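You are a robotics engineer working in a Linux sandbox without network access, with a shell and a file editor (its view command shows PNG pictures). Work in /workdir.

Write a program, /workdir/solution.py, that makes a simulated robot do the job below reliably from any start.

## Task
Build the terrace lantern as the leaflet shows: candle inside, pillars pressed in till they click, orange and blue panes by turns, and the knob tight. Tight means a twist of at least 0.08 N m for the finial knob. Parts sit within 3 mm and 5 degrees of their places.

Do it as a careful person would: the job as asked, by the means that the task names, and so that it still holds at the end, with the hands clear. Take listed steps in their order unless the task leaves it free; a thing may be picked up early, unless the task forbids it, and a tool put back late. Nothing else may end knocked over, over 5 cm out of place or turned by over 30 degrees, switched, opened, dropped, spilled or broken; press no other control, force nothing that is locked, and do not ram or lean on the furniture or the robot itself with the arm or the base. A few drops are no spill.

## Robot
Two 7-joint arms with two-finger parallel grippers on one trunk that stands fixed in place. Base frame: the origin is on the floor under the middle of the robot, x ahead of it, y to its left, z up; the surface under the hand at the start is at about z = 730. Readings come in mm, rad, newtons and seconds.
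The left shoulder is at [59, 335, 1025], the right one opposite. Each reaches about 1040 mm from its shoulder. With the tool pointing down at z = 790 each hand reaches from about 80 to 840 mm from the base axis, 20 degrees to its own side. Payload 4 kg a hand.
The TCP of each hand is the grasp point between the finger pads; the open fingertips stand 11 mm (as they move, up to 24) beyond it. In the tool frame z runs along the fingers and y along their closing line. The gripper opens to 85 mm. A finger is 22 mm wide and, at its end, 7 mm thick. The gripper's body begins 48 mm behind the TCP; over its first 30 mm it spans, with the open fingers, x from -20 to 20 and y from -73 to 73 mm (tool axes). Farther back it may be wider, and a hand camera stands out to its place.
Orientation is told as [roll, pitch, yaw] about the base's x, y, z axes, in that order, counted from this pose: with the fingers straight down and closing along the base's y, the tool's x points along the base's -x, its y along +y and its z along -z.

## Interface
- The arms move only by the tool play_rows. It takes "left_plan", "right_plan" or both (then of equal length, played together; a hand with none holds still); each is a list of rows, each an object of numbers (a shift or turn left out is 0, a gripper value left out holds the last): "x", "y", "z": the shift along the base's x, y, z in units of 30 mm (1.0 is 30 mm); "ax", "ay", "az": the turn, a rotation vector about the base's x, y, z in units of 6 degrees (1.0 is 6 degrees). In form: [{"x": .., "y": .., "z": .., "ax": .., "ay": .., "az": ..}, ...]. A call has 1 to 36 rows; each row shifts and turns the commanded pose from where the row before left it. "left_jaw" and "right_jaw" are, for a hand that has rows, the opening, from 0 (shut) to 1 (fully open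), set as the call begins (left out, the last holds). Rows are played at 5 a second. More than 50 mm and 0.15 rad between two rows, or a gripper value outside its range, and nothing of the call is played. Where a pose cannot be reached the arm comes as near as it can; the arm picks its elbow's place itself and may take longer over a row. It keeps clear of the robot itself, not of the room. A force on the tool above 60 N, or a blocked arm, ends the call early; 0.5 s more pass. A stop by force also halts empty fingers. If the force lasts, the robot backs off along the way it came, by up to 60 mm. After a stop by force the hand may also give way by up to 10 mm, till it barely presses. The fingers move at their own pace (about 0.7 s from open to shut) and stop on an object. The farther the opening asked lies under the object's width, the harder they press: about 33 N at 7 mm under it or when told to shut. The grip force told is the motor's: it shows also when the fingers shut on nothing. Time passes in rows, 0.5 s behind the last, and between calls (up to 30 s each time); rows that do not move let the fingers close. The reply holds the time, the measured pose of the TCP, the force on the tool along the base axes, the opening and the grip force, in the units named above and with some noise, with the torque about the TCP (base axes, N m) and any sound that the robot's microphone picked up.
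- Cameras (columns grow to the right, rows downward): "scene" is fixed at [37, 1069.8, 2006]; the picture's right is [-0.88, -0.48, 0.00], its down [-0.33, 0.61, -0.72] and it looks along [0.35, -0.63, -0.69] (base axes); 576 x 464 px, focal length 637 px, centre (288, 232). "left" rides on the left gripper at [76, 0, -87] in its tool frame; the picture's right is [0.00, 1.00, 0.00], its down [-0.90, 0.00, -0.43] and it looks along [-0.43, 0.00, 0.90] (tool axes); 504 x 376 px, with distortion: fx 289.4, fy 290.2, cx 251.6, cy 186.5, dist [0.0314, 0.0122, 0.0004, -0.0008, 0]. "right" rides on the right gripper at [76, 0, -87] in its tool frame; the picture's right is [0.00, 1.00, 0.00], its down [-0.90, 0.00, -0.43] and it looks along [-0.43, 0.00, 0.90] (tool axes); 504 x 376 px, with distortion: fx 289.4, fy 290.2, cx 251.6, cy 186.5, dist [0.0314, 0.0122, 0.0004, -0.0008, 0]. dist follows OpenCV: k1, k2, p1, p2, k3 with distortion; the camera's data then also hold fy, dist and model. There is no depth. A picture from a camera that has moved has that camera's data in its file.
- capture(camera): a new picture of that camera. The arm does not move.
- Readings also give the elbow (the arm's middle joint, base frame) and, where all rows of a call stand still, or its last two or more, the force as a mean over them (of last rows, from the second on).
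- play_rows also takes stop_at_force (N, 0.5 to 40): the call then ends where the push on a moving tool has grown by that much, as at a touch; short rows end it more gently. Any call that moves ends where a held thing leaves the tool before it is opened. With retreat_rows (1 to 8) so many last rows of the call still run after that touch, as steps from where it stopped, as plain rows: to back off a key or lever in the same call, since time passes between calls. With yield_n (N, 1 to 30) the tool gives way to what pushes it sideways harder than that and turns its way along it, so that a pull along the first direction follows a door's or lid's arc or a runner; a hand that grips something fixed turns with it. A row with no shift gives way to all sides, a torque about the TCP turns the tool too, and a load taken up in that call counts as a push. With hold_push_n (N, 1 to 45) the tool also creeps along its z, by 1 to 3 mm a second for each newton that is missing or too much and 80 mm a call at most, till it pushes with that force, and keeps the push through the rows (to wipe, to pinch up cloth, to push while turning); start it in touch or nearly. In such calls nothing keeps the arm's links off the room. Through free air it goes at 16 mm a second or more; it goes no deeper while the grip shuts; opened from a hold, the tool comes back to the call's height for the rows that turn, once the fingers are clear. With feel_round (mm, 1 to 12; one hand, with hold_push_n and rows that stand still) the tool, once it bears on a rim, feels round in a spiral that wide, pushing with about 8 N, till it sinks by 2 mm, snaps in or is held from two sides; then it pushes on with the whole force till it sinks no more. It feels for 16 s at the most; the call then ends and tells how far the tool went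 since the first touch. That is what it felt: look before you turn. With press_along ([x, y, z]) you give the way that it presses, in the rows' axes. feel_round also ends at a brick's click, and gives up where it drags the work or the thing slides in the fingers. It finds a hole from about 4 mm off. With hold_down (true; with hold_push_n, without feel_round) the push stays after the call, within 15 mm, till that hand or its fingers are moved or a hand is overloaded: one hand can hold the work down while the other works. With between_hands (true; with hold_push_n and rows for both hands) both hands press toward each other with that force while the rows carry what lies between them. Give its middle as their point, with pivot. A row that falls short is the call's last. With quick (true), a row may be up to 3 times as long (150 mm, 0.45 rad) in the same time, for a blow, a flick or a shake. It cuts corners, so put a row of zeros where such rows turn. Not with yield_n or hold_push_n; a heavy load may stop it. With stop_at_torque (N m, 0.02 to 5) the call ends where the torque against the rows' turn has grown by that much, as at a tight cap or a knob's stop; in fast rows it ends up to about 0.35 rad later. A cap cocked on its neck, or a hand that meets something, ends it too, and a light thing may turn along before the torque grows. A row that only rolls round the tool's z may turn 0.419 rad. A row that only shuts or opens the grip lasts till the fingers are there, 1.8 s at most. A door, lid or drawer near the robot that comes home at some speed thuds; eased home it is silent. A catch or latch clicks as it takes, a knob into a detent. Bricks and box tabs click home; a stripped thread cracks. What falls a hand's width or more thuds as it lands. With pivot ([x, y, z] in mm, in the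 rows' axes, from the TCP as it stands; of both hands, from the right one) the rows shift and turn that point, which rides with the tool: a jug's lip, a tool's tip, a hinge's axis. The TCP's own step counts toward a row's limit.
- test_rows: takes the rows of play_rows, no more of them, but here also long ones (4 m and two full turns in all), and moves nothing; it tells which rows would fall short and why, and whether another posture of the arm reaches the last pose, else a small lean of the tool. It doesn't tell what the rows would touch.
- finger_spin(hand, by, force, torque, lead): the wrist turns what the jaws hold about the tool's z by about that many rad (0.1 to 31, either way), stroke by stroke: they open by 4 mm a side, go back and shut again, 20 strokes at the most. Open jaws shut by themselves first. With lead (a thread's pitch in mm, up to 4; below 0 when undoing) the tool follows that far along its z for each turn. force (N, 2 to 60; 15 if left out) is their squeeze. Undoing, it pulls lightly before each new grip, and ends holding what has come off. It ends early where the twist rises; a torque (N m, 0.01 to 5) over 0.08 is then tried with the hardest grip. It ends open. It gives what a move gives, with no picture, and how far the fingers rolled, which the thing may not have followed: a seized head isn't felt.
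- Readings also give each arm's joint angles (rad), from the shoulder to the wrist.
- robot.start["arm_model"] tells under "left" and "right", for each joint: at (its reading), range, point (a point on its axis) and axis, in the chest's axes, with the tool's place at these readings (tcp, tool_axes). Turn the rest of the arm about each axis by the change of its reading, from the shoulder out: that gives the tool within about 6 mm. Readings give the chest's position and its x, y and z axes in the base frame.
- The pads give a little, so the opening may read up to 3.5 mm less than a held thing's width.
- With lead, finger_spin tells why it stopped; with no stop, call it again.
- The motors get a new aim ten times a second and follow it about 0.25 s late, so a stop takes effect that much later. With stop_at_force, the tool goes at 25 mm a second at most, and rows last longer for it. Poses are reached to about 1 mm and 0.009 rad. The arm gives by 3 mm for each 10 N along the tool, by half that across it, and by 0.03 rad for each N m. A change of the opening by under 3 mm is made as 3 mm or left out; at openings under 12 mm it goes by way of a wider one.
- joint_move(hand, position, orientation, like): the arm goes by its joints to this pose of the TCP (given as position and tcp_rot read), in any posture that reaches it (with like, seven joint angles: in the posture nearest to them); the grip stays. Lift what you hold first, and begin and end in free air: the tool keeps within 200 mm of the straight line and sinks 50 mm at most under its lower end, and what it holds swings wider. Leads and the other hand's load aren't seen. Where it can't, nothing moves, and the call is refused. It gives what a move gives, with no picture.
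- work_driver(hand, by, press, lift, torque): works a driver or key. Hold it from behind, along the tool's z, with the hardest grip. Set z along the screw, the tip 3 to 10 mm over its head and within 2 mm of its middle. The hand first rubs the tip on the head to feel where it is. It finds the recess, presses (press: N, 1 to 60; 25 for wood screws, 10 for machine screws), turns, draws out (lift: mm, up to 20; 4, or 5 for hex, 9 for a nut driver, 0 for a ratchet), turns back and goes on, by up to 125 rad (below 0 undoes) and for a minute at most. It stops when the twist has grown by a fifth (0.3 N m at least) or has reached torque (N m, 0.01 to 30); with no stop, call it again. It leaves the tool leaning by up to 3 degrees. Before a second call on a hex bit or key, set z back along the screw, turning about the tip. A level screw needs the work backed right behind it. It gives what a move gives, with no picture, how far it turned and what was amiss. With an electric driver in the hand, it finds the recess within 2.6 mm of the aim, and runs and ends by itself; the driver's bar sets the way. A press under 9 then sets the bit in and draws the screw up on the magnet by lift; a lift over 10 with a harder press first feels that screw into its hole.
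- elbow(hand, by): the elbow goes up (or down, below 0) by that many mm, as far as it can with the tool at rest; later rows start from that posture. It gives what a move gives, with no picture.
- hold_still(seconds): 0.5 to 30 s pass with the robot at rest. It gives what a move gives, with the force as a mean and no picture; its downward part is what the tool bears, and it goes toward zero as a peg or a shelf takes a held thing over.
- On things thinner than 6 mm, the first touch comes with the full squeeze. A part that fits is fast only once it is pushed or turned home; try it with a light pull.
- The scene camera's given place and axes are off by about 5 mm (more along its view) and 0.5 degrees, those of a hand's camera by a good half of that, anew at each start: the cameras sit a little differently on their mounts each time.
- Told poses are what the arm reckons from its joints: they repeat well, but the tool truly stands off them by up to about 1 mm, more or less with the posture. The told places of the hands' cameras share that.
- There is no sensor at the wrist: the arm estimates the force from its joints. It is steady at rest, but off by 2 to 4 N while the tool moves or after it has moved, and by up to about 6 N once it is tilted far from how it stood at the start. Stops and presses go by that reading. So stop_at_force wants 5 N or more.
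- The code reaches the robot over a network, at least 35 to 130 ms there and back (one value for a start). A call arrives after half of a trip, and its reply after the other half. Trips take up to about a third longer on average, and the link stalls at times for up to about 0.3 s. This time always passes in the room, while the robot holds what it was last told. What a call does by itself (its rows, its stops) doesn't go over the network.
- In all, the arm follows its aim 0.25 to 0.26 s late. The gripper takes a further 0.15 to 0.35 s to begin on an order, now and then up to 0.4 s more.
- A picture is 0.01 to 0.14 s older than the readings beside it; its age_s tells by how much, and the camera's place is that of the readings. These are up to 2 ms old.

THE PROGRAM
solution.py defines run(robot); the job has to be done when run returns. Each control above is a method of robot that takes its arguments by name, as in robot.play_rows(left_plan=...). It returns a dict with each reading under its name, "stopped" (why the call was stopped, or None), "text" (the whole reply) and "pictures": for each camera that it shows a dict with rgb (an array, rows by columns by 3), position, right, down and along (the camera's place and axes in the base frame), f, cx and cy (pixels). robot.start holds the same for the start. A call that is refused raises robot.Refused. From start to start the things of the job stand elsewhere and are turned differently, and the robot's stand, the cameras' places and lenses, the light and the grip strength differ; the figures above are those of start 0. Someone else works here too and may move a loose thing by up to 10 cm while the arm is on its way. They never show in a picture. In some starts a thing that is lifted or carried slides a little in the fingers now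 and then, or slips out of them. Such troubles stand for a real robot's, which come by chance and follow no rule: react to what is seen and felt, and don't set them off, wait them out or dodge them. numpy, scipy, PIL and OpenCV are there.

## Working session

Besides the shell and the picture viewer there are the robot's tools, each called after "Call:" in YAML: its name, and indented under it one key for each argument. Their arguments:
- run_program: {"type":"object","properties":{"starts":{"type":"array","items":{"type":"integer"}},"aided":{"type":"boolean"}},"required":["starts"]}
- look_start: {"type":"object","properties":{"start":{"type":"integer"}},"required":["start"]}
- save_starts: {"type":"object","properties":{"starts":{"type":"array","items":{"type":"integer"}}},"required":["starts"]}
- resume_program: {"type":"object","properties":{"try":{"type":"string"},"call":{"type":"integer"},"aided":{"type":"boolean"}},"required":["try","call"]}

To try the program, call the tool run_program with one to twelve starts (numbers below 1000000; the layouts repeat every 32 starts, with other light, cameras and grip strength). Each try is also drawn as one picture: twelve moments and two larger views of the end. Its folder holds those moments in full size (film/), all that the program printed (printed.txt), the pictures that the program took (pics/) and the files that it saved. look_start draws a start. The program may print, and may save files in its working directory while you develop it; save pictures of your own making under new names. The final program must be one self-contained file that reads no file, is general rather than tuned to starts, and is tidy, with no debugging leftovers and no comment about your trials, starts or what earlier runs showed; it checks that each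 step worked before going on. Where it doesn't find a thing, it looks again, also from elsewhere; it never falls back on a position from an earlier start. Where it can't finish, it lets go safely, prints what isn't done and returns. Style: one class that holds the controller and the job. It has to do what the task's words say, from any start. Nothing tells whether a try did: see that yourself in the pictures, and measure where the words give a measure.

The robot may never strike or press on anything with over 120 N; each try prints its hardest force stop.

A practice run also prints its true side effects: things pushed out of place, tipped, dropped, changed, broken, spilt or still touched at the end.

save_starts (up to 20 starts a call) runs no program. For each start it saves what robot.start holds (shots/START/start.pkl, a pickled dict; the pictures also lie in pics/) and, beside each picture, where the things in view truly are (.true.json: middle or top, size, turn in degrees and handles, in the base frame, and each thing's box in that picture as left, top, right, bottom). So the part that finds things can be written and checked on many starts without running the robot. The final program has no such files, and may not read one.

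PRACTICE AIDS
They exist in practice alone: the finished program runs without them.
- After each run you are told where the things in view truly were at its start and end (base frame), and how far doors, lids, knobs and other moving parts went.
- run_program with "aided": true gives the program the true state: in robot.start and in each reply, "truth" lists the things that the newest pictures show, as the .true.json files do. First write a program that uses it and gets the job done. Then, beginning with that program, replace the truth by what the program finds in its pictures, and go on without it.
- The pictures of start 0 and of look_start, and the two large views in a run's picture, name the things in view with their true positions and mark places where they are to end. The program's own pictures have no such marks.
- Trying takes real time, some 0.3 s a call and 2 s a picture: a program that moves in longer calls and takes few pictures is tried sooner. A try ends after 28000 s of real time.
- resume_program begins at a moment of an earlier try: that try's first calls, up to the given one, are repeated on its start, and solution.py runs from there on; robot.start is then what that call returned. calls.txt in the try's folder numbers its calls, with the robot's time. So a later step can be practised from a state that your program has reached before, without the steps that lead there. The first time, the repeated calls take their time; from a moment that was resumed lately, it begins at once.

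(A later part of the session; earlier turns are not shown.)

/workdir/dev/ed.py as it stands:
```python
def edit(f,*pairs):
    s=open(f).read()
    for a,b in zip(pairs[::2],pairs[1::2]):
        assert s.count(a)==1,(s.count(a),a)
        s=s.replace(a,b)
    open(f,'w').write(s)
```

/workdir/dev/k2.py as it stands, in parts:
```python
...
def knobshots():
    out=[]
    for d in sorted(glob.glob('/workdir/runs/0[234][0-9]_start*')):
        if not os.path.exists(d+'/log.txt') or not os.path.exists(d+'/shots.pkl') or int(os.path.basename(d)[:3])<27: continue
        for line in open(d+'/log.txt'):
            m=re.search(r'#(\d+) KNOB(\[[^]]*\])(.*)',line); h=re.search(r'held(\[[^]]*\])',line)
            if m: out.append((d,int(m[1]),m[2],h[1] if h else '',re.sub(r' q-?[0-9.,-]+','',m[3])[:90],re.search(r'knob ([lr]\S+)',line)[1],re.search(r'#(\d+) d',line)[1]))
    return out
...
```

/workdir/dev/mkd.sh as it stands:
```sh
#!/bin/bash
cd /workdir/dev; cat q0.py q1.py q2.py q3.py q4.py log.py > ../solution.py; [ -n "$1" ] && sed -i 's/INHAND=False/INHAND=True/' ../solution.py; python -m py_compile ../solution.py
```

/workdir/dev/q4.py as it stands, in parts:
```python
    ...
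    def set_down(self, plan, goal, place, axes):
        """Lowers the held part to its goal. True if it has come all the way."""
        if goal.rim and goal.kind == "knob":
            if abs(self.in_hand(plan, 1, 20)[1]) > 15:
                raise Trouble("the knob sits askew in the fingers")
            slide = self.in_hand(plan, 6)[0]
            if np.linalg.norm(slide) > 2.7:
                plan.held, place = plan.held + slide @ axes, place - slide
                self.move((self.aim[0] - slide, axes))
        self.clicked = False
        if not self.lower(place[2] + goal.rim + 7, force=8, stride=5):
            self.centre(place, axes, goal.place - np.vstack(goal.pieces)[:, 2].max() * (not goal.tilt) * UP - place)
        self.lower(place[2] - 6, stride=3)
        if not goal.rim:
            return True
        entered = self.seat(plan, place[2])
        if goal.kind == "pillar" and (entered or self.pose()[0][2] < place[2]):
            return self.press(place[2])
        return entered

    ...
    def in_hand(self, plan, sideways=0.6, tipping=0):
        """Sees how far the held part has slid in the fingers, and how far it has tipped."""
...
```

Call:
run_program:
  starts: [343,332,334,337]
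  aided: true

```text
start 343: the program ran to its end; ended at 417 s after 268 calls; force stops 0; side effects: none; picture: runs/041_start343/film.png
truly, at the start (base frame, mm): candle cup middle [506.0, 245.0, 750.0], turned 104.0 degrees; candle middle [722.0, 395.0, 770.0], turned -81.0 degrees; orange glass pane middle [589.0, 380.0, 797.0], turned 0.0 degrees; blue glass pane middle [589.0, 304.0, 797.0], turned 0.0 degrees; orange glass pane middle [589.0, 342.0, 797.0], turned 0.0 degrees; blue glass pane middle [589.0, 266.0, 797.0], turned 0.0 degrees; orange glass pane middle [589.0, 228.0, 797.0], turned 0.0 degrees; blue glass pane middle [589.0, 190.0, 797.0], turned 0.0 degrees; lantern roof middle [757.0, -146.0, 786.0], turned 18.0 degrees; copper cowl middle [521.0, 320.0, 749.0], turned 105.0 degrees; lantern pillar middle [564.0, -45.0, 799.0], turned -90.0 degrees; lantern pillar middle [564.0, -105.0, 799.0], turned -90.0 degrees; lantern pillar middle [564.0, -165.0, 799.0], turned -90.0 degrees; lantern pillar middle [624.0, -45.0, 799.0], turned -90.0 degrees; lantern pillar middle [624.0, -105.0, 799.0], turned -90.0 degrees; lantern pillar middle [624.0, -165.0, 799.0], turned -90.0 degrees
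truly, at the end (base frame, mm): candle cup middle [506.0, 245.0, 750.0], turned 104.0 degrees; candle middle [722.0, 395.0, 770.0], turned -81.0 degrees; orange glass pane middle [589.0, 380.0, 797.0], turned 0.0 degrees; blue glass pane middle [589.0, 304.0, 797.0], turned 0.0 degrees; orange glass pane middle [589.0, 342.0, 797.0], turned 0.0 degrees; blue glass pane middle [589.0, 266.0, 797.0], turned 0.0 degrees; orange glass pane middle [589.0, 228.0, 797.0], turned 0.0 degrees; blue glass pane middle [589.0, 190.0, 797.0], turned 0.0 degrees; lantern roof middle [694.0, 89.0, 888.0], turned 31.0 degrees; copper cowl middle [694.0, 88.0, 916.0], turned 90.0 degrees; lantern pillar middle [643.0, 118.0, 804.0], turned -90.0 degrees; finial knob middle [694.0, 89.0, 942.0], turned -158.0 degrees

start 332: the program ran to its end; ended at 425 s after 271 calls; force stops 0; side effects: none; picture: runs/041_start332/film.png
truly, at the start (base frame, mm): candle cup middle [749.0, 190.0, 756.0], turned -90.0 degrees; candle middle [749.0, 265.0, 770.0], turned -90.0 degrees; orange glass pane middle [639.0, 280.0, 797.0], turned 0.0 degrees; blue glass pane middle [639.0, 204.0, 797.0], turned 0.0 degrees; orange glass pane middle [639.0, 242.0, 797.0], turned 0.0 degrees; blue glass pane middle [639.0, 166.0, 797.0], turned 0.0 degrees; orange glass pane middle [639.0, 128.0, 797.0], turned 0.0 degrees; blue glass pane middle [639.0, 90.0, 797.0], turned 0.0 degrees; lantern roof middle [768.0, -244.0, 786.0], turned 2.0 degrees; copper cowl middle [591.0, 34.0, 749.0], turned -129.0 degrees; lantern pillar middle [614.0, -145.0, 799.0], turned -90.0 degrees; lantern pillar middle [614.0, -205.0, 799.0], turned -90.0 degrees; lantern pillar middle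 [614.0, -265.0, 799.0], turned -90.0 degrees; lantern pillar middle [674.0, -145.0, 799.0], turned -90.0 degrees; lantern pillar middle [674.0, -205.0, 799.0], turned -90.0 degrees; lantern pillar middle [674.0, -265.0, 799.0], turned -90.0 degrees
truly, at the end (base frame, mm): candle cup middle [749.0, 190.0, 756.0], turned -90.0 degrees; candle middle [749.0, 265.0, 770.0], turned -90.0 degrees; orange glass pane middle [639.0, 280.0, 797.0], turned 0.0 degrees; blue glass pane middle [639.0, 204.0, 797.0], turned 0.0 degrees; orange glass pane middle [639.0, 242.0, 797.0], turned 0.0 degrees; blue glass pane middle [639.0, 166.0, 797.0], turned 0.0 degrees; orange glass pane middle [639.0, 128.0, 797.0], turned 0.0 degrees; blue glass pane middle [639.0, 90.0, 797.0], turned 0.0 degrees; lantern roof middle [744.0, -10.0, 888.0], turned 30.0 degrees; copper cowl middle [744.0, -9.0, 916.0], turned -130.0 degrees; lantern pillar middle [743.0, -68.0, 804.0], turned -90.0 degrees; lantern pillar middle [693.0, -39.0, 804.0], turned -88.0 degrees; lantern pillar middle [693.0, 19.0, 804.0], turned -89.0 degrees; finial knob middle [744.0, -10.0, 942.0], turned -153.0 degrees

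start 334: the program ran to its end; ended at 471 s after 286 calls; force stops 0; side effects: none; picture: runs/041_start334/film.png
truly, at the start (base frame, mm): candle cup middle [867.0, 53.0, 756.0], turned 88.0 degrees; candle middle [749.0, 365.0, 770.0], turned -90.0 degrees; orange glass pane middle [639.0, 380.0, 797.0], turned 0.0 degrees; blue glass pane middle [639.0, 304.0, 797.0], turned 0.0 degrees; orange glass pane middle [639.0, 342.0, 797.0], turned 0.0 degrees; blue glass pane middle [639.0, 266.0, 797.0], turned 0.0 degrees; orange glass pane middle [639.0, 228.0, 797.0], turned 0.0 degrees; blue glass pane middle [639.0, 190.0, 797.0], turned 0.0 degrees; lantern roof middle [773.0, -137.0, 786.0], turned 76.0 degrees; copper cowl middle [562.0, 271.0, 746.0], turned 120.0 degrees; lantern pillar middle [614.0, -45.0, 799.0], turned -90.0 degrees; lantern pillar middle [614.0, -105.0, 799.0], turned -90.0 degrees; lantern pillar middle [614.0, -165.0, 799.0], turned -90.0 degrees; lantern pillar middle [674.0, -45.0, 799.0], turned -90.0 degrees; lantern pillar middle [674.0, -105.0, 799.0], turned -90.0 degrees; lantern pillar middle [674.0, -165.0, 799.0], turned -90.0 degrees
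truly, at the end (base frame, mm): candle cup middle [867.0, 53.0, 756.0], turned 88.0 degrees; candle middle [749.0, 365.0, 770.0], turned -90.0 degrees; orange glass pane middle [639.0, 380.0, 797.0], turned 0.0 degrees; blue glass pane middle [639.0, 304.0, 797.0], turned 0.0 degrees; orange glass pane middle [639.0, 342.0, 797.0], turned 0.0 degrees; blue glass pane middle [639.0, 266.0, 797.0], turned 0.0 degrees; orange glass pane middle [639.0, 228.0, 797.0], turned 0.0 degrees; blue glass pane middle [639.0, 190.0, 797.0], turned 0.0 degrees; lantern roof middle [745.0, 90.0, 888.0], turned 91.0 degrees; copper cowl middle [745.0, 91.0, 916.0], turned 178.0 degrees; lantern pillar middle [794.0, 120.0, 804.0], turned -93.0 degrees; lantern pillar middle [743.0, 148.0, 804.0], turned -88.0 degrees; lantern pillar middle [695.0, 59.0, 804.0], turned -73.0 degrees; lantern pillar middle [746.0, 32.0, 804.0], turned -89.0 degrees; lantern pillar middle [693.0, 117.0, 804.0], turned -59.0 degrees; finial knob middle [745.0, 90.0, 942.0], turned -171.0 degrees

start 337: the program ran to its end; ended at 381 s after 232 calls; force stops 0; side effects: none; picture: runs/041_start337/film.png
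truly, at the start (base frame, mm): candle cup middle [749.0, 340.0, 756.0], turned -90.0 degrees; candle middle [749.0, 415.0, 770.0], turned -90.0 degrees; orange glass pane middle [639.0, 430.0, 797.0], turned 0.0 degrees; blue glass pane middle [639.0, 354.0, 797.0], turned 0.0 degrees; orange glass pane middle [639.0, 392.0, 797.0], turned 0.0 degrees; blue glass pane middle [639.0, 316.0, 797.0], turned 0.0 degrees; orange glass pane middle [639.0, 278.0, 797.0], turned 0.0 degrees; blue glass pane middle [639.0, 240.0, 797.0], turned 0.0 degrees; lantern roof middle [803.0, -66.0, 786.0], turned -128.0 degrees; copper cowl middle [749.0, 265.0, 749.0], turned -90.0 degrees; lantern pillar middle [614.0, 5.0, 799.0], turned -90.0 degrees; lantern pillar middle [614.0, -55.0, 799.0], turned -90.0 degrees; lantern pillar middle [614.0, -115.0, 799.0], turned -90.0 degrees; lantern pillar middle [674.0, 5.0, 799.0], turned -90.0 degrees; lantern pillar middle [674.0, -55.0, 799.0], turned -90.0 degrees; lantern pillar middle [674.0, -115.0, 799.0], turned -90.0 degrees
truly, at the end (base frame, mm): candle cup middle [749.0, 340.0, 756.0], turned -90.0 degrees; candle middle [749.0, 415.0, 770.0], turned -90.0 degrees; orange glass pane middle [639.0, 430.0, 797.0], turned 0.0 degrees; blue glass pane middle [639.0, 354.0, 797.0], turned 0.0 degrees; orange glass pane middle [639.0, 392.0, 797.0], turned 0.0 degrees; blue glass pane middle [639.0, 316.0, 797.0], turned 0.0 degrees; orange glass pane middle [639.0, 278.0, 797.0], turned 0.0 degrees; blue glass pane middle [639.0, 240.0, 797.0], turned 0.0 degrees; lantern roof middle [745.0, 139.0, 888.0], turned -90.0 degrees; copper cowl middle [746.0, 139.0, 916.0], turned -85.0 degrees; lantern pillar middle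 [745.0, 81.0, 804.0], turned -89.0 degrees; lantern pillar middle [694.0, 168.0, 804.0], turned -74.0 degrees; lantern pillar middle [795.0, 110.0, 804.0], turned -75.0 degrees; lantern pillar middle [694.0, 110.0, 804.0], turned -89.0 degrees; finial knob middle [745.0, 139.0, 942.0], turned -148.0 degrees
```

```bash
cd /workdir && for d in runs/041_*; do echo == $d; sed -n '/INJECT/,$p' $d/log.txt | sed -E 's/ q-?[0-9.,-]+//g; s/ held\[[^]]*\]//' | cut -c1-260; done
```

```text
== runs/041_start332
313 INJECT True
337 ~knob r0/35>0/12 #26 d[1.2 4.1] s0.98 gap23.5/34N end[0.5 0.1 0.2]
337 blind True
378 TROUBLE knob r0/50>-180/-40 #27 d[ 0.3 -0.7] s1.00 TILT70 gap23.5/32N flip #28 under[-0.  1.] tip20 RECOVER gap23.5 at[732. -10. 984.] flip #30 d[0.7 0.9] s0.98 TILT70 the knob sits askew in the fingers
418 knob l-0/35>-180/-35 #31 d[-0.8  1.2] s0.98 gap23.5/33N flip #32 under[-0.4  0.3] tip-2 #34 KNOB[ 0.5 -0.8  0.5] at[-0.1 -0.2  0.8] end[-0.1 -0.2  0.8] flip
425 END cpu 24
== runs/041_start334
383 INJECT True
406 ~knob l-30/40>-30/17 #29 d[-2.7  2.2] s1.00 gap23.6/34N end[ 0.1 -0.5  3.5]
406 blind True
422     ! l [603.1  39.7 985.7] ['heard: thud', 'stopped in row 9 (left hand): the held thing left the tool; the commanded pose is now the measured one']
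426 TROUBLE knob l-30/50>135/-40 #30 d[-3.7  2.1] s0.97 gap23.6/34N RECOVER gap11.5 at[603.  40. 986.] LANDED:False #31 d[ 2.3 -3.4] s0.97 stopped in row 9 (left hand): the held thing left the tool; the commanded pose is now the measured one
464 knob r-31/50>-180/-40 #32 d[ 1.1 -1.4] s1.00 gap23.6/34N flip #33 under[0.5 0.9] tip-6 #35 KNOB[ 0.2 -0.7  0.3] at[ 0.2 -0.6  0.3] end[ 0.2 -0.6  0.3] flip
471 END cpu 30
== runs/041_start337
306 INJECT True
336 ~knob r67/30>67/7 #25 d[-1.3  0.3] s0.95 gap23.6/28N end[0.4 0.2 0.7]
336 blind False
374 knob r67/50>-120/-40 #26 d[ 4.7 -4.4] s0.98 gap23.6/28N flip #27 under[ 0.5 -0.7] tip-11 #29 KNOB[-2.3  0.5  0.4] at[-0.7  0.4 -0.2] end[-0.7  0.4 -0.2] flip
381 END cpu 22
== runs/041_start343
352 INJECT True
375 ~knob l0/35>0/12 #32 d[-1.4 -0.6] s1.00 gap23.5/21N end[0.1 0.2 1.2]
375 blind True
410 knob l0/50>-165/-40 #33 d[-4.7 -0.5] s1.00 gap23.5/21N flip #34 under[ 0.9 -1. ] tip-3 #36 KNOB[ 0.4 -0.4 -1.3] at[0.6 0.2 2.2] #37 SLIDE1.6 end[0.6 0.2 2.2] flip
417 END cpu 30
```

```bash
cd /workdir/dev && python - <<'EOF'
from ed import edit
edit('q4.py','if abs(self.in_hand(plan, 1, 20)[1]) > 15:','if not -18 < self.in_hand(plan, 1, 20)[1] < 10:')
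EOF
./mkd.sh
```

```text
(no output)
```

Call:
run_program:
  starts: [344,345,346,347,348,349,350,351,352,353,354,355]

```text
start 344: the program ran to its end; ended at 893 s after 553 calls; force stops 0; side effects: none; picture: runs/042_start344/film.png
truly, at the start (base frame, mm): candle cup middle [699.0, 190.0, 756.0], turned -90.0 degrees; candle middle [699.0, 265.0, 770.0], turned -90.0 degrees; orange glass pane middle [589.0, 280.0, 797.0], turned 0.0 degrees; blue glass pane middle [589.0, 204.0, 797.0], turned 0.0 degrees; orange glass pane middle [589.0, 242.0, 797.0], turned 0.0 degrees; blue glass pane middle [589.0, 166.0, 797.0], turned 0.0 degrees; orange glass pane middle [589.0, 128.0, 797.0], turned 0.0 degrees; blue glass pane middle [589.0, 90.0, 797.0], turned 0.0 degrees; lantern roof middle [721.0, -260.0, 786.0], turned 109.0 degrees; copper cowl middle [513.0, 54.0, 746.0], turned 103.0 degrees; lantern pillar middle [564.0, -145.0, 799.0], turned -90.0 degrees; lantern pillar middle [564.0, -205.0, 799.0], turned -90.0 degrees; lantern pillar middle [564.0, -265.0, 799.0], turned -90.0 degrees; lantern pillar middle [624.0, -145.0, 799.0], turned -90.0 degrees; lantern pillar middle [624.0, -205.0, 799.0], turned -90.0 degrees; lantern pillar middle [624.0, -265.0, 799.0], turned -90.0 degrees
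truly, at the end (base frame, mm): candle cup middle [695.0, -10.0, 760.0], turned -77.0 degrees; candle middle [694.0, -10.0, 778.0], turned -107.0 degrees; orange glass pane middle [671.0, 34.0, 801.0], turned 28.0 degrees; blue glass pane middle [644.0, -10.0, 801.0], turned 88.0 degrees; orange glass pane middle [669.0, -53.0, 801.0], turned -32.0 degrees; blue glass pane middle [718.0, -54.0, 801.0], turned 28.0 degrees; orange glass pane middle [744.0, -11.0, 801.0], turned 88.0 degrees; blue glass pane middle [720.0, 33.0, 801.0], turned -32.0 degrees; lantern roof middle [694.0, -10.0, 888.0], turned 148.0 degrees; copper cowl middle [695.0, -10.0, 916.0], turned 133.0 degrees; lantern pillar middle [693.0, -68.0, 804.0], turned -76.0 degrees; lantern pillar middle [744.0, -41.0, 804.0], turned -76.0 degrees; lantern pillar middle [643.0, -38.0, 804.0], turned -76.0 degrees; lantern pillar middle [696.0, 48.0, 804.0], turned -76.0 degrees; lantern pillar middle [645.0, 20.0, 804.0], turned -92.0 degrees; finial knob middle [694.0, -10.0, 936.0], turned 58.0 degrees

start 345: the program ran to its end; ended at 1101 s after 710 calls; force stops 0; side effects: none; picture: runs/042_start345/film.png
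truly, at the start (base frame, mm): candle cup middle [749.0, 240.0, 756.0], turned -90.0 degrees; candle middle [749.0, 315.0, 770.0], turned -90.0 degrees; orange glass pane middle [639.0, 330.0, 797.0], turned 0.0 degrees; blue glass pane middle [639.0, 254.0, 797.0], turned 0.0 degrees; orange glass pane middle [639.0, 292.0, 797.0], turned 0.0 degrees; blue glass pane middle [639.0, 216.0, 797.0], turned 0.0 degrees; orange glass pane middle [639.0, 178.0, 797.0], turned 0.0 degrees; blue glass pane middle [639.0, 140.0, 797.0], turned 0.0 degrees; lantern roof middle [783.0, -191.0, 786.0], turned -168.0 degrees; copper cowl middle [749.0, 165.0, 749.0], turned -90.0 degrees; lantern pillar middle [614.0, -95.0, 799.0], turned -90.0 degrees; lantern pillar middle [614.0, -155.0, 799.0], turned -90.0 degrees; lantern pillar middle [614.0, -215.0, 799.0], turned -90.0 degrees; lantern pillar middle [674.0, -95.0, 799.0], turned -90.0 degrees; lantern pillar middle [674.0, -155.0, 799.0], turned -90.0 degrees; lantern pillar middle [674.0, -215.0, 799.0], turned -90.0 degrees
truly, at the end (base frame, mm): orange glass pane middle [720.0, 83.0, 801.0], turned 28.0 degrees; blue glass pane middle [694.0, 40.0, 801.0], turned -92.0 degrees; blue glass pane middle [771.0, 81.0, 801.0], turned -32.0 degrees; lantern roof middle [744.0, 38.0, 888.0], turned -151.0 degrees; copper cowl middle [744.0, 38.0, 916.0], turned -92.0 degrees; lantern pillar middle [746.0, 97.0, 804.0], turned -93.0 degrees; lantern pillar middle [695.0, 69.0, 804.0], turned -92.0 degrees; lantern pillar middle [795.0, 67.0, 804.0], turned -92.0 degrees; lantern pillar middle [693.0, 11.0, 804.0], turned -76.0 degrees; finial knob middle [744.0, 38.0, 936.0], turned 140.0 degrees

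start 346: the program ran to its end; ended at 1037 s after 684 calls; force stops 0; side effects: none; picture: runs/042_start346/film.png
truly, at the start (base frame, mm): candle cup middle [572.0, 199.0, 756.0], turned -152.0 degrees; candle middle [749.0, 265.0, 770.0], turned -90.0 degrees; orange glass pane middle [639.0, 280.0, 797.0], turned 0.0 degrees; blue glass pane middle [639.0, 204.0, 797.0], turned 0.0 degrees; orange glass pane middle [639.0, 242.0, 797.0], turned 0.0 degrees; blue glass pane middle [639.0, 166.0, 797.0], turned 0.0 degrees; orange glass pane middle [639.0, 128.0, 797.0], turned 0.0 degrees; blue glass pane middle [639.0, 90.0, 797.0], turned 0.0 degrees; lantern roof middle [815.0, -220.0, 786.0], turned -14.0 degrees; copper cowl middle [565.0, 107.0, 748.0], turned 61.0 degrees; lantern pillar middle [614.0, -145.0, 799.0], turned -90.0 degrees; lantern pillar middle [614.0, -205.0, 799.0], turned -90.0 degrees; lantern pillar middle [614.0, -265.0, 799.0], turned -90.0 degrees; lantern pillar middle [674.0, -145.0, 799.0], turned -90.0 degrees; lantern pillar middle [674.0, -205.0, 799.0], turned -90.0 degrees; lantern pillar middle [674.0, -265.0, 799.0], turned -90.0 degrees
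truly, at the end (base frame, mm): candle middle [744.0, -10.0, 778.0], turned -116.0 degrees; orange glass pane middle [719.0, 34.0, 801.0], turned 29.0 degrees; blue glass pane middle [693.0, -9.0, 801.0], turned 89.0 degrees; orange glass pane middle [718.0, -53.0, 801.0], turned -31.0 degrees; blue glass pane middle [770.0, 33.0, 801.0], turned -31.0 degrees; orange glass pane middle [794.0, -12.0, 801.0], turned -91.0 degrees; blue glass pane middle [768.0, -54.0, 801.0], turned 29.0 degrees; lantern roof middle [744.0, -10.0, 888.0], turned 31.0 degrees; copper cowl middle [744.0, -10.0, 916.0], turned -10.0 degrees; lantern pillar middle [693.0, -38.0, 804.0], turned -90.0 degrees; lantern pillar middle [694.0, 20.0, 804.0], turned -91.0 degrees; lantern pillar middle [793.0, -40.0, 804.0], turned -91.0 degrees; lantern pillar middle [794.0, 18.0, 804.0], turned -61.0 degrees; lantern pillar middle [744.0, 48.0, 804.0], turned -91.0 degrees; finial knob middle [744.0, -10.0, 936.0], turned 53.0 degrees

start 347: the program ran to its end; ended at 720 s after 483 calls; force stops 0; side effects: none; picture: runs/042_start347/film.png
truly, at the start (base frame, mm): candle cup middle [506.0, 181.0, 750.0], turned -100.0 degrees; candle middle [699.0, 215.0, 770.0], turned -90.0 degrees; orange glass pane middle [589.0, 230.0, 797.0], turned 0.0 degrees; blue glass pane middle [589.0, 154.0, 797.0], turned 0.0 degrees; orange glass pane middle [589.0, 192.0, 797.0], turned 0.0 degrees; blue glass pane middle [589.0, 116.0, 797.0], turned 0.0 degrees; orange glass pane middle [589.0, 78.0, 797.0], turned 0.0 degrees; blue glass pane middle [589.0, 40.0, 797.0], turned 0.0 degrees; lantern roof middle [734.0, -275.0, 786.0], turned -90.0 degrees; copper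 cowl middle [529.0, -64.0, 749.0], turned 114.0 degrees; lantern pillar middle [564.0, -195.0, 799.0], turned -90.0 degrees; lantern pillar middle [564.0, -255.0, 799.0], turned -90.0 degrees; lantern pillar middle [564.0, -315.0, 799.0], turned -90.0 degrees; lantern pillar middle [624.0, -195.0, 799.0], turned -90.0 degrees; lantern pillar middle [624.0, -255.0, 799.0], turned -90.0 degrees; lantern pillar middle [624.0, -315.0, 799.0], turned -90.0 degrees
truly, at the end (base frame, mm): candle cup middle [697.0, -63.0, 763.0], turned 169.0 degrees; candle middle [696.0, -62.0, 781.0], turned -103.0 degrees; orange glass pane middle [670.0, -107.0, 803.0], turned -30.0 degrees; blue glass pane middle [704.0, -80.0, 799.0], turned 30.0 degrees; orange glass pane middle [669.0, -19.0, 803.0], turned 30.0 degrees; blue glass pane middle [670.0, 117.0, 778.0], turned 180.0 degrees; orange glass pane middle [744.0, -64.0, 807.0], turned 90.0 degrees; blue glass pane middle [719.0, -21.0, 805.0], turned -30.0 degrees; lantern roof middle [734.0, -275.0, 786.0], turned -90.0 degrees; copper cowl middle [529.0, -64.0, 749.0], turned 114.0 degrees; lantern pillar middle [645.0, -34.0, 804.0], turned -105.0 degrees; lantern pillar middle [695.0, -5.0, 807.0], turned -90.0 degrees; lantern pillar middle [746.0, -92.0, 809.0], turned -90.0 degrees; lantern pillar middle [746.0, -34.0, 809.0], turned -90.0 degrees; lantern pillar middle [696.0, -121.0, 807.0], turned -89.0 degrees
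Not done: blue pane, roof, cowl, knob, tightening the knob (the blue pane is not in the fingers).

start 348: the program ran to its end; ended at 956 s after 615 calls; force stops 0; side effects: none; picture: runs/042_start348/film.png
truly, at the start (base frame, mm): candle cup middle [749.0, 190.0, 756.0], turned -90.0 degrees; candle middle [749.0, 265.0, 770.0], turned -90.0 degrees; orange glass pane middle [639.0, 280.0, 797.0], turned 0.0 degrees; blue glass pane middle [639.0, 204.0, 797.0], turned 0.0 degrees; orange glass pane middle [639.0, 242.0, 797.0], turned 0.0 degrees; blue glass pane middle [639.0, 166.0, 797.0], turned 0.0 degrees; orange glass pane middle [639.0, 128.0, 797.0], turned 0.0 degrees; blue glass pane middle [639.0, 90.0, 797.0], turned 0.0 degrees; lantern roof middle [778.0, -218.0, 786.0], turned 8.0 degrees; copper cowl middle [570.0, 58.0, 749.0], turned 121.0 degrees; lantern pillar middle [614.0, -145.0, 799.0], turned -90.0 degrees; lantern pillar middle [614.0, -205.0, 799.0], turned -90.0 degrees; lantern pillar middle [614.0, -265.0, 799.0], turned -90.0 degrees; lantern pillar middle [674.0, -145.0, 799.0], turned -90.0 degrees; lantern pillar middle [674.0, -205.0, 799.0], turned -90.0 degrees; lantern pillar middle [674.0, -265.0, 799.0], turned -90.0 degrees
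truly, at the end (base frame, mm): candle cup middle [745.0, -11.0, 760.0], turned -77.0 degrees; candle middle [745.0, -10.0, 778.0], turned -106.0 degrees; blue glass pane middle [694.0, -8.0, 801.0], turned 88.0 degrees; orange glass pane middle [718.0, -53.0, 801.0], turned -31.0 degrees; blue glass pane middle [768.0, -55.0, 801.0], turned 28.0 degrees; orange glass pane middle [795.0, -11.0, 801.0], turned -92.0 degrees; blue glass pane middle [770.0, 33.0, 801.0], turned -32.0 degrees; lantern roof middle [744.0, -10.0, 888.0], turned 30.0 degrees; copper cowl middle [744.0, -11.0, 916.0], turned 122.0 degrees; lantern pillar middle [743.0, -68.0, 804.0], turned -91.0 degrees; lantern pillar middle [693.0, -38.0, 804.0], turned -92.0 degrees; lantern pillar middle [695.0, 20.0, 804.0], turned -92.0 degrees; lantern pillar middle [794.0, -41.0, 804.0], turned -92.0 degrees; lantern pillar middle [795.0, 17.0, 804.0], turned -61.0 degrees; lantern pillar middle [746.0, 48.0, 804.0], turned -92.0 degrees; finial knob middle [744.0, -10.0, 936.0], turned 87.0 degrees

start 349: the program ran to its end; ended at 949 s after 581 calls; force stops 0; side effects: none; picture: runs/042_start349/film.png
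truly, at the start (base frame, mm): candle cup middle [575.0, -23.0, 756.0], turned 57.0 degrees; candle middle [699.0, 265.0, 770.0], turned -90.0 degrees; orange glass pane middle [589.0, 280.0, 797.0], turned 0.0 degrees; blue glass pane middle [589.0, 204.0, 797.0], turned 0.0 degrees; orange glass pane middle [589.0, 242.0, 797.0], turned 0.0 degrees; blue glass pane middle [589.0, 166.0, 797.0], turned 0.0 degrees; orange glass pane middle [589.0, 128.0, 797.0], turned 0.0 degrees; blue glass pane middle [589.0, 90.0, 797.0], turned 0.0 degrees; lantern roof middle [734.0, -225.0, 786.0], turned -90.0 degrees; copper cowl middle [803.0, -53.0, 749.0], turned -172.0 degrees; lantern pillar middle [564.0, -145.0, 799.0], turned -90.0 degrees; lantern pillar middle [564.0, -205.0, 799.0], turned -90.0 degrees; lantern pillar middle [564.0, -265.0, 799.0], turned -90.0 degrees; lantern pillar middle [624.0, -145.0, 799.0], turned -90.0 degrees; lantern pillar middle [624.0, -205.0, 799.0], turned -90.0 degrees; lantern pillar middle [624.0, -265.0, 799.0], turned -90.0 degrees
truly, at the end (base frame, mm): candle cup middle [694.0, -10.0, 760.0], turned 55.0 degrees; candle middle [694.0, -10.0, 778.0], turned -107.0 degrees; orange glass pane middle [668.0, -54.0, 801.0], turned -32.0 degrees; blue glass pane middle [644.0, -8.0, 801.0], turned 88.0 degrees; orange glass pane middle [670.0, 34.0, 801.0], turned 28.0 degrees; blue glass pane middle [717.0, -55.0, 801.0], turned 28.0 degrees; orange glass pane middle [744.0, -12.0, 801.0], turned 88.0 degrees; blue glass pane middle [720.0, 33.0, 801.0], turned -32.0 degrees; lantern roof middle [694.0, -11.0, 888.0], turned -92.0 degrees; copper cowl middle [694.0, -11.0, 916.0], turned -177.0 degrees; lantern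 pillar middle [745.0, 17.0, 804.0], turned -77.0 degrees; lantern pillar middle [696.0, 48.0, 804.0], turned -76.0 degrees; lantern pillar middle [645.0, 20.0, 804.0], turned -77.0 degrees; lantern pillar middle [692.0, -68.0, 804.0], turned -91.0 degrees; lantern pillar middle [743.0, -41.0, 804.0], turned -91.0 degrees; lantern pillar middle [643.0, -38.0, 804.0], turned -92.0 degrees

start 350: the program ran to its end; ended at 839 s after 549 calls; force stops 0; side effects: none; picture: runs/042_start350/film.png
truly, at the start (base frame, mm): candle cup middle [749.0, 340.0, 756.0], turned -90.0 degrees; candle middle [749.0, 415.0, 770.0], turned -90.0 degrees; orange glass pane middle [639.0, 430.0, 797.0], turned 0.0 degrees; blue glass pane middle [639.0, 354.0, 797.0], turned 0.0 degrees; orange glass pane middle [639.0, 392.0, 797.0], turned 0.0 degrees; blue glass pane middle [639.0, 316.0, 797.0], turned 0.0 degrees; orange glass pane middle [639.0, 278.0, 797.0], turned 0.0 degrees; blue glass pane middle [639.0, 240.0, 797.0], turned 0.0 degrees; lantern roof middle [805.0, -102.0, 786.0], turned 118.0 degrees; copper cowl middle [605.0, 155.0, 749.0], turned -135.0 degrees; lantern pillar middle [614.0, 5.0, 799.0], turned -90.0 degrees; lantern pillar middle [614.0, -55.0, 799.0], turned -90.0 degrees; lantern pillar middle [614.0, -115.0, 799.0], turned -90.0 degrees; lantern pillar middle [674.0, 5.0, 799.0], turned -90.0 degrees; lantern pillar middle [674.0, -55.0, 799.0], turned -90.0 degrees; lantern pillar middle [674.0, -115.0, 799.0], turned -90.0 degrees
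truly, at the end (base frame, mm): blue glass pane middle [694.0, 140.0, 801.0], turned -92.0 degrees; blue glass pane middle [771.0, 182.0, 801.0], turned -32.0 degrees; orange glass pane middle [720.0, 184.0, 801.0], turned 28.0 degrees; lantern roof middle [744.0, 139.0, 888.0], turned 148.0 degrees; copper cowl middle [744.0, 139.0, 916.0], turned -122.0 degrees; lantern pillar middle [795.0, 167.0, 804.0], turned -76.0 degrees; lantern pillar middle [695.0, 170.0, 804.0], turned -76.0 degrees; lantern pillar middle [746.0, 197.0, 804.0], turned -76.0 degrees; lantern pillar middle [693.0, 112.0, 804.0], turned -91.0 degrees; finial knob middle [744.0, 139.0, 936.0], turned 20.0 degrees

start 351: the program ran to its end; ended at 211 s after 121 calls; force stops 0; side effects: none; picture: runs/042_start351/film.png
truly, at the start (base frame, mm): candle cup middle [582.0, 186.0, 756.0], turned -92.0 degrees; candle middle [749.0, 365.0, 770.0], turned -90.0 degrees; orange glass pane middle [639.0, 380.0, 797.0], turned 0.0 degrees; blue glass pane middle [639.0, 304.0, 797.0], turned 0.0 degrees; orange glass pane middle [639.0, 342.0, 797.0], turned 0.0 degrees; blue glass pane middle [639.0, 266.0, 797.0], turned 0.0 degrees; orange glass pane middle [639.0, 228.0, 797.0], turned 0.0 degrees; blue glass pane middle [639.0, 190.0, 797.0], turned 0.0 degrees; lantern roof middle [812.0, -160.0, 786.0], turned 23.0 degrees; copper cowl middle [749.0, 215.0, 749.0], turned -90.0 degrees; lantern pillar middle [614.0, -45.0, 799.0], turned -90.0 degrees; lantern pillar middle [614.0, -105.0, 799.0], turned -90.0 degrees; lantern pillar middle [614.0, -165.0, 799.0], turned -90.0 degrees; lantern pillar middle [674.0, -45.0, 799.0], turned -90.0 degrees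; lantern pillar middle [674.0, -105.0, 799.0], turned -90.0 degrees; lantern pillar middle [674.0, -165.0, 799.0], turned -90.0 degrees
truly, at the end (base frame, mm): candle cup middle [744.0, 90.0, 760.0], turned -62.0 degrees; candle middle [744.0, 91.0, 778.0], turned -105.0 degrees; orange glass pane middle [639.0, 380.0, 797.0], turned 0.0 degrees; blue glass pane middle [639.0, 304.0, 797.0], turned 0.0 degrees; orange glass pane middle [639.0, 342.0, 797.0], turned 0.0 degrees; blue glass pane middle [639.0, 266.0, 797.0], turned 0.0 degrees; orange glass pane middle [639.0, 228.0, 797.0], turned 0.0 degrees; blue glass pane middle [639.0, 190.0, 797.0], turned 0.0 degrees; lantern roof middle [812.0, -160.0, 786.0], turned 23.0 degrees; copper cowl middle [749.0, 215.0, 749.0], turned -90.0 degrees; lantern pillar middle [614.0, -45.0, 799.0], turned -90.0 degrees; lantern pillar middle [614.0, -105.0, 799.0], turned -90.0 degrees; lantern pillar middle [614.0, -165.0, 799.0], turned -90.0 degrees; lantern pillar middle [674.0, -45.0, 799.0], turned -90.0 degrees; lantern pillar middle [674.0, -105.0, 799.0], turned -90.0 degrees; lantern pillar middle [674.0, -165.0, 799.0], turned -90.0 degrees
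Not done: pillar, pillar, pillar, pillar, pillar, pillar, orange pane, orange pane, orange pane, blue pane, blue pane, blue pane, roof, cowl, knob, tightening the knob (the knob is not to be seen).

start 352: the program ran to its end; ended at 920 s after 582 calls; force stops 0; side effects: none; picture: runs/042_start352/film.png
truly, at the start (base frame, mm): candle cup middle [699.0, 190.0, 756.0], turned -90.0 degrees; candle middle [699.0, 265.0, 770.0], turned -90.0 degrees; orange glass pane middle [589.0, 280.0, 797.0], turned 0.0 degrees; blue glass pane middle [589.0, 204.0, 797.0], turned 0.0 degrees; orange glass pane middle [589.0, 242.0, 797.0], turned 0.0 degrees; blue glass pane middle [589.0, 166.0, 797.0], turned 0.0 degrees; orange glass pane middle [589.0, 128.0, 797.0], turned 0.0 degrees; blue glass pane middle [589.0, 90.0, 797.0], turned 0.0 degrees; lantern roof middle [762.0, -218.0, 786.0], turned -63.0 degrees; copper cowl middle [508.0, 257.0, 744.0], turned -75.0 degrees; lantern pillar middle [564.0, -145.0, 799.0], turned -90.0 degrees; lantern pillar middle [564.0, -205.0, 799.0], turned -90.0 degrees; lantern pillar middle [564.0, -265.0, 799.0], turned -90.0 degrees; lantern pillar middle [624.0, -145.0, 799.0], turned -90.0 degrees; lantern pillar middle [624.0, -205.0, 799.0], turned -90.0 degrees; lantern pillar middle [624.0, -265.0, 799.0], turned -90.0 degrees
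truly, at the end (base frame, mm): orange glass pane middle [671.0, 34.0, 801.0], turned 28.0 degrees; blue glass pane middle [644.0, -9.0, 801.0], turned 88.0 degrees; lantern roof middle [694.0, -10.0, 888.0], turned -31.0 degrees; copper cowl middle [694.0, -11.0, 916.0], turned -16.0 degrees; lantern pillar middle [645.0, 20.0, 804.0], turned -76.0 degrees; lantern pillar middle [643.0, -38.0, 804.0], turned -92.0 degrees; finial knob middle [694.0, -10.0, 936.0], turned 141.0 degrees

start 353: the program ran to its end; ended at 898 s after 555 calls; force stops 0; side effects: none; picture: runs/042_start353/film.png
truly, at the start (base frame, mm): candle cup middle [699.0, 190.0, 756.0], turned -90.0 degrees; candle middle [699.0, 265.0, 770.0], turned -90.0 degrees; orange glass pane middle [589.0, 280.0, 797.0], turned 0.0 degrees; blue glass pane middle [589.0, 204.0, 797.0], turned 0.0 degrees; orange glass pane middle [589.0, 242.0, 797.0], turned 0.0 degrees; blue glass pane middle [589.0, 166.0, 797.0], turned 0.0 degrees; orange glass pane middle [589.0, 128.0, 797.0], turned 0.0 degrees; blue glass pane middle [589.0, 90.0, 797.0], turned 0.0 degrees; lantern roof middle [734.0, -225.0, 786.0], turned -90.0 degrees; copper cowl middle [521.0, -99.0, 749.0], turned 0.0 degrees; lantern pillar middle [564.0, -145.0, 799.0], turned -90.0 degrees; lantern pillar middle [564.0, -205.0, 799.0], turned -90.0 degrees; lantern pillar middle [564.0, -265.0, 799.0], turned -90.0 degrees; lantern pillar middle [624.0, -145.0, 799.0], turned -90.0 degrees; lantern pillar middle [624.0, -205.0, 799.0], turned -90.0 degrees; lantern pillar middle [624.0, -265.0, 799.0], turned -90.0 degrees
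truly, at the end (base frame, mm): candle cup middle [694.0, -10.0, 760.0], turned -77.0 degrees; candle middle [694.0, -10.0, 778.0], turned -107.0 degrees; orange glass pane middle [670.0, 34.0, 801.0], turned 28.0 degrees; blue glass pane middle [644.0, -9.0, 801.0], turned -92.0 degrees; orange glass pane middle [667.0, -53.0, 801.0], turned -32.0 degrees; blue glass pane middle [718.0, -54.0, 801.0], turned 28.0 degrees; orange glass pane middle [744.0, -12.0, 801.0], turned 88.0 degrees; blue glass pane middle [720.0, 33.0, 801.0], turned -32.0 degrees; lantern roof middle [694.0, -10.0, 888.0], turned -93.0 degrees; copper cowl middle [694.0, -11.0, 916.0], turned -63.0 degrees; lantern pillar middle [696.0, 48.0, 804.0], turned -77.0 degrees; lantern pillar middle [745.0, 17.0, 804.0], turned -77.0 degrees; lantern pillar middle [692.0, -68.0, 804.0], turned -92.0 degrees; lantern pillar middle [743.0, -41.0, 804.0], turned -92.0 degrees; lantern pillar middle [643.0, -38.0, 804.0], turned -91.0 degrees; finial knob middle [694.0, -10.0, 936.0], turned 138.0 degrees

start 354: the program ran to its end; ended at 903 s after 573 calls; force stops 0; side effects: none; picture: runs/042_start354/film.png
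truly, at the start (base frame, mm): candle cup middle [699.0, 190.0, 756.0], turned -90.0 degrees; candle middle [746.0, 296.0, 770.0], turned -178.0 degrees; orange glass pane middle [589.0, 280.0, 797.0], turned 0.0 degrees; blue glass pane middle [589.0, 204.0, 797.0], turned 0.0 degrees; orange glass pane middle [589.0, 242.0, 797.0], turned 0.0 degrees; blue glass pane middle [589.0, 166.0, 797.0], turned 0.0 degrees; orange glass pane middle [589.0, 128.0, 797.0], turned 0.0 degrees; blue glass pane middle [589.0, 90.0, 797.0], turned 0.0 degrees; lantern roof middle [777.0, -259.0, 786.0], turned 85.0 degrees; copper cowl middle [699.0, 115.0, 749.0], turned -90.0 degrees; lantern pillar middle [564.0, -145.0, 799.0], turned -90.0 degrees; lantern pillar middle [564.0, -205.0, 799.0], turned -90.0 degrees; lantern pillar middle [564.0, -265.0, 799.0], turned -90.0 degrees; lantern pillar middle [624.0, -145.0, 799.0], turned -90.0 degrees; lantern pillar middle [624.0, -205.0, 799.0], turned -90.0 degrees; lantern pillar middle [624.0, -265.0, 799.0], turned -90.0 degrees
truly, at the end (base frame, mm): blue glass pane middle [644.0, -8.0, 801.0], turned 88.0 degrees; orange glass pane middle [667.0, -53.0, 801.0], turned -32.0 degrees; blue glass pane middle [718.0, -54.0, 801.0], turned 28.0 degrees; lantern roof middle [694.0, -11.0, 888.0], turned 89.0 degrees; copper cowl middle [694.0, -11.0, 916.0], turned -91.0 degrees; lantern pillar middle [643.0, -38.0, 804.0], turned -107.0 degrees; lantern pillar middle [645.0, 20.0, 804.0], turned -107.0 degrees; lantern pillar middle [744.0, -41.0, 804.0], turned -92.0 degrees; lantern pillar middle [693.0, -68.0, 804.0], turned -92.0 degrees; finial knob middle [694.0, -11.0, 936.0], turned -22.0 degrees

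start 355: the program ran to its end; ended at 836 s after 542 calls; force stops 0; side effects: none; picture: runs/042_start355/film.png
truly, at the start (base frame, mm): candle cup middle [583.0, 113.0, 756.0], turned 152.0 degrees; candle middle [670.0, 446.0, 770.0], turned -91.0 degrees; orange glass pane middle [589.0, 430.0, 797.0], turned 0.0 degrees; blue glass pane middle [589.0, 354.0, 797.0], turned 0.0 degrees; orange glass pane middle [589.0, 392.0, 797.0], turned 0.0 degrees; blue glass pane middle [589.0, 316.0, 797.0], turned 0.0 degrees; orange glass pane middle [589.0, 278.0, 797.0], turned 0.0 degrees; blue glass pane middle [589.0, 240.0, 797.0], turned 0.0 degrees; lantern roof middle [734.0, -120.0, 786.0], turned 58.0 degrees; copper cowl middle [526.0, 290.0, 749.0], turned 78.0 degrees; lantern pillar middle [564.0, 5.0, 799.0], turned -90.0 degrees; lantern pillar middle [564.0, -55.0, 799.0], turned -90.0 degrees; lantern pillar middle [564.0, -115.0, 799.0], turned -90.0 degrees; lantern pillar middle [624.0, 5.0, 799.0], turned -90.0 degrees; lantern pillar middle [624.0, -55.0, 799.0], turned -90.0 degrees; lantern pillar middle [624.0, -115.0, 799.0], turned -90.0 degrees
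truly, at the end (base frame, mm): orange glass pane middle [669.0, 183.0, 801.0], turned 29.0 degrees; blue glass pane middle [720.0, 182.0, 801.0], turned -31.0 degrees; lantern roof middle [694.0, 140.0, 888.0], turned 91.0 degrees; copper cowl middle [694.0, 140.0, 916.0], turned 63.0 degrees; lantern pillar middle [744.0, 168.0, 804.0], turned -76.0 degrees; lantern pillar middle [695.0, 198.0, 804.0], turned -76.0 degrees; finial knob middle [694.0, 140.0, 936.0], turned 23.0 degrees
```

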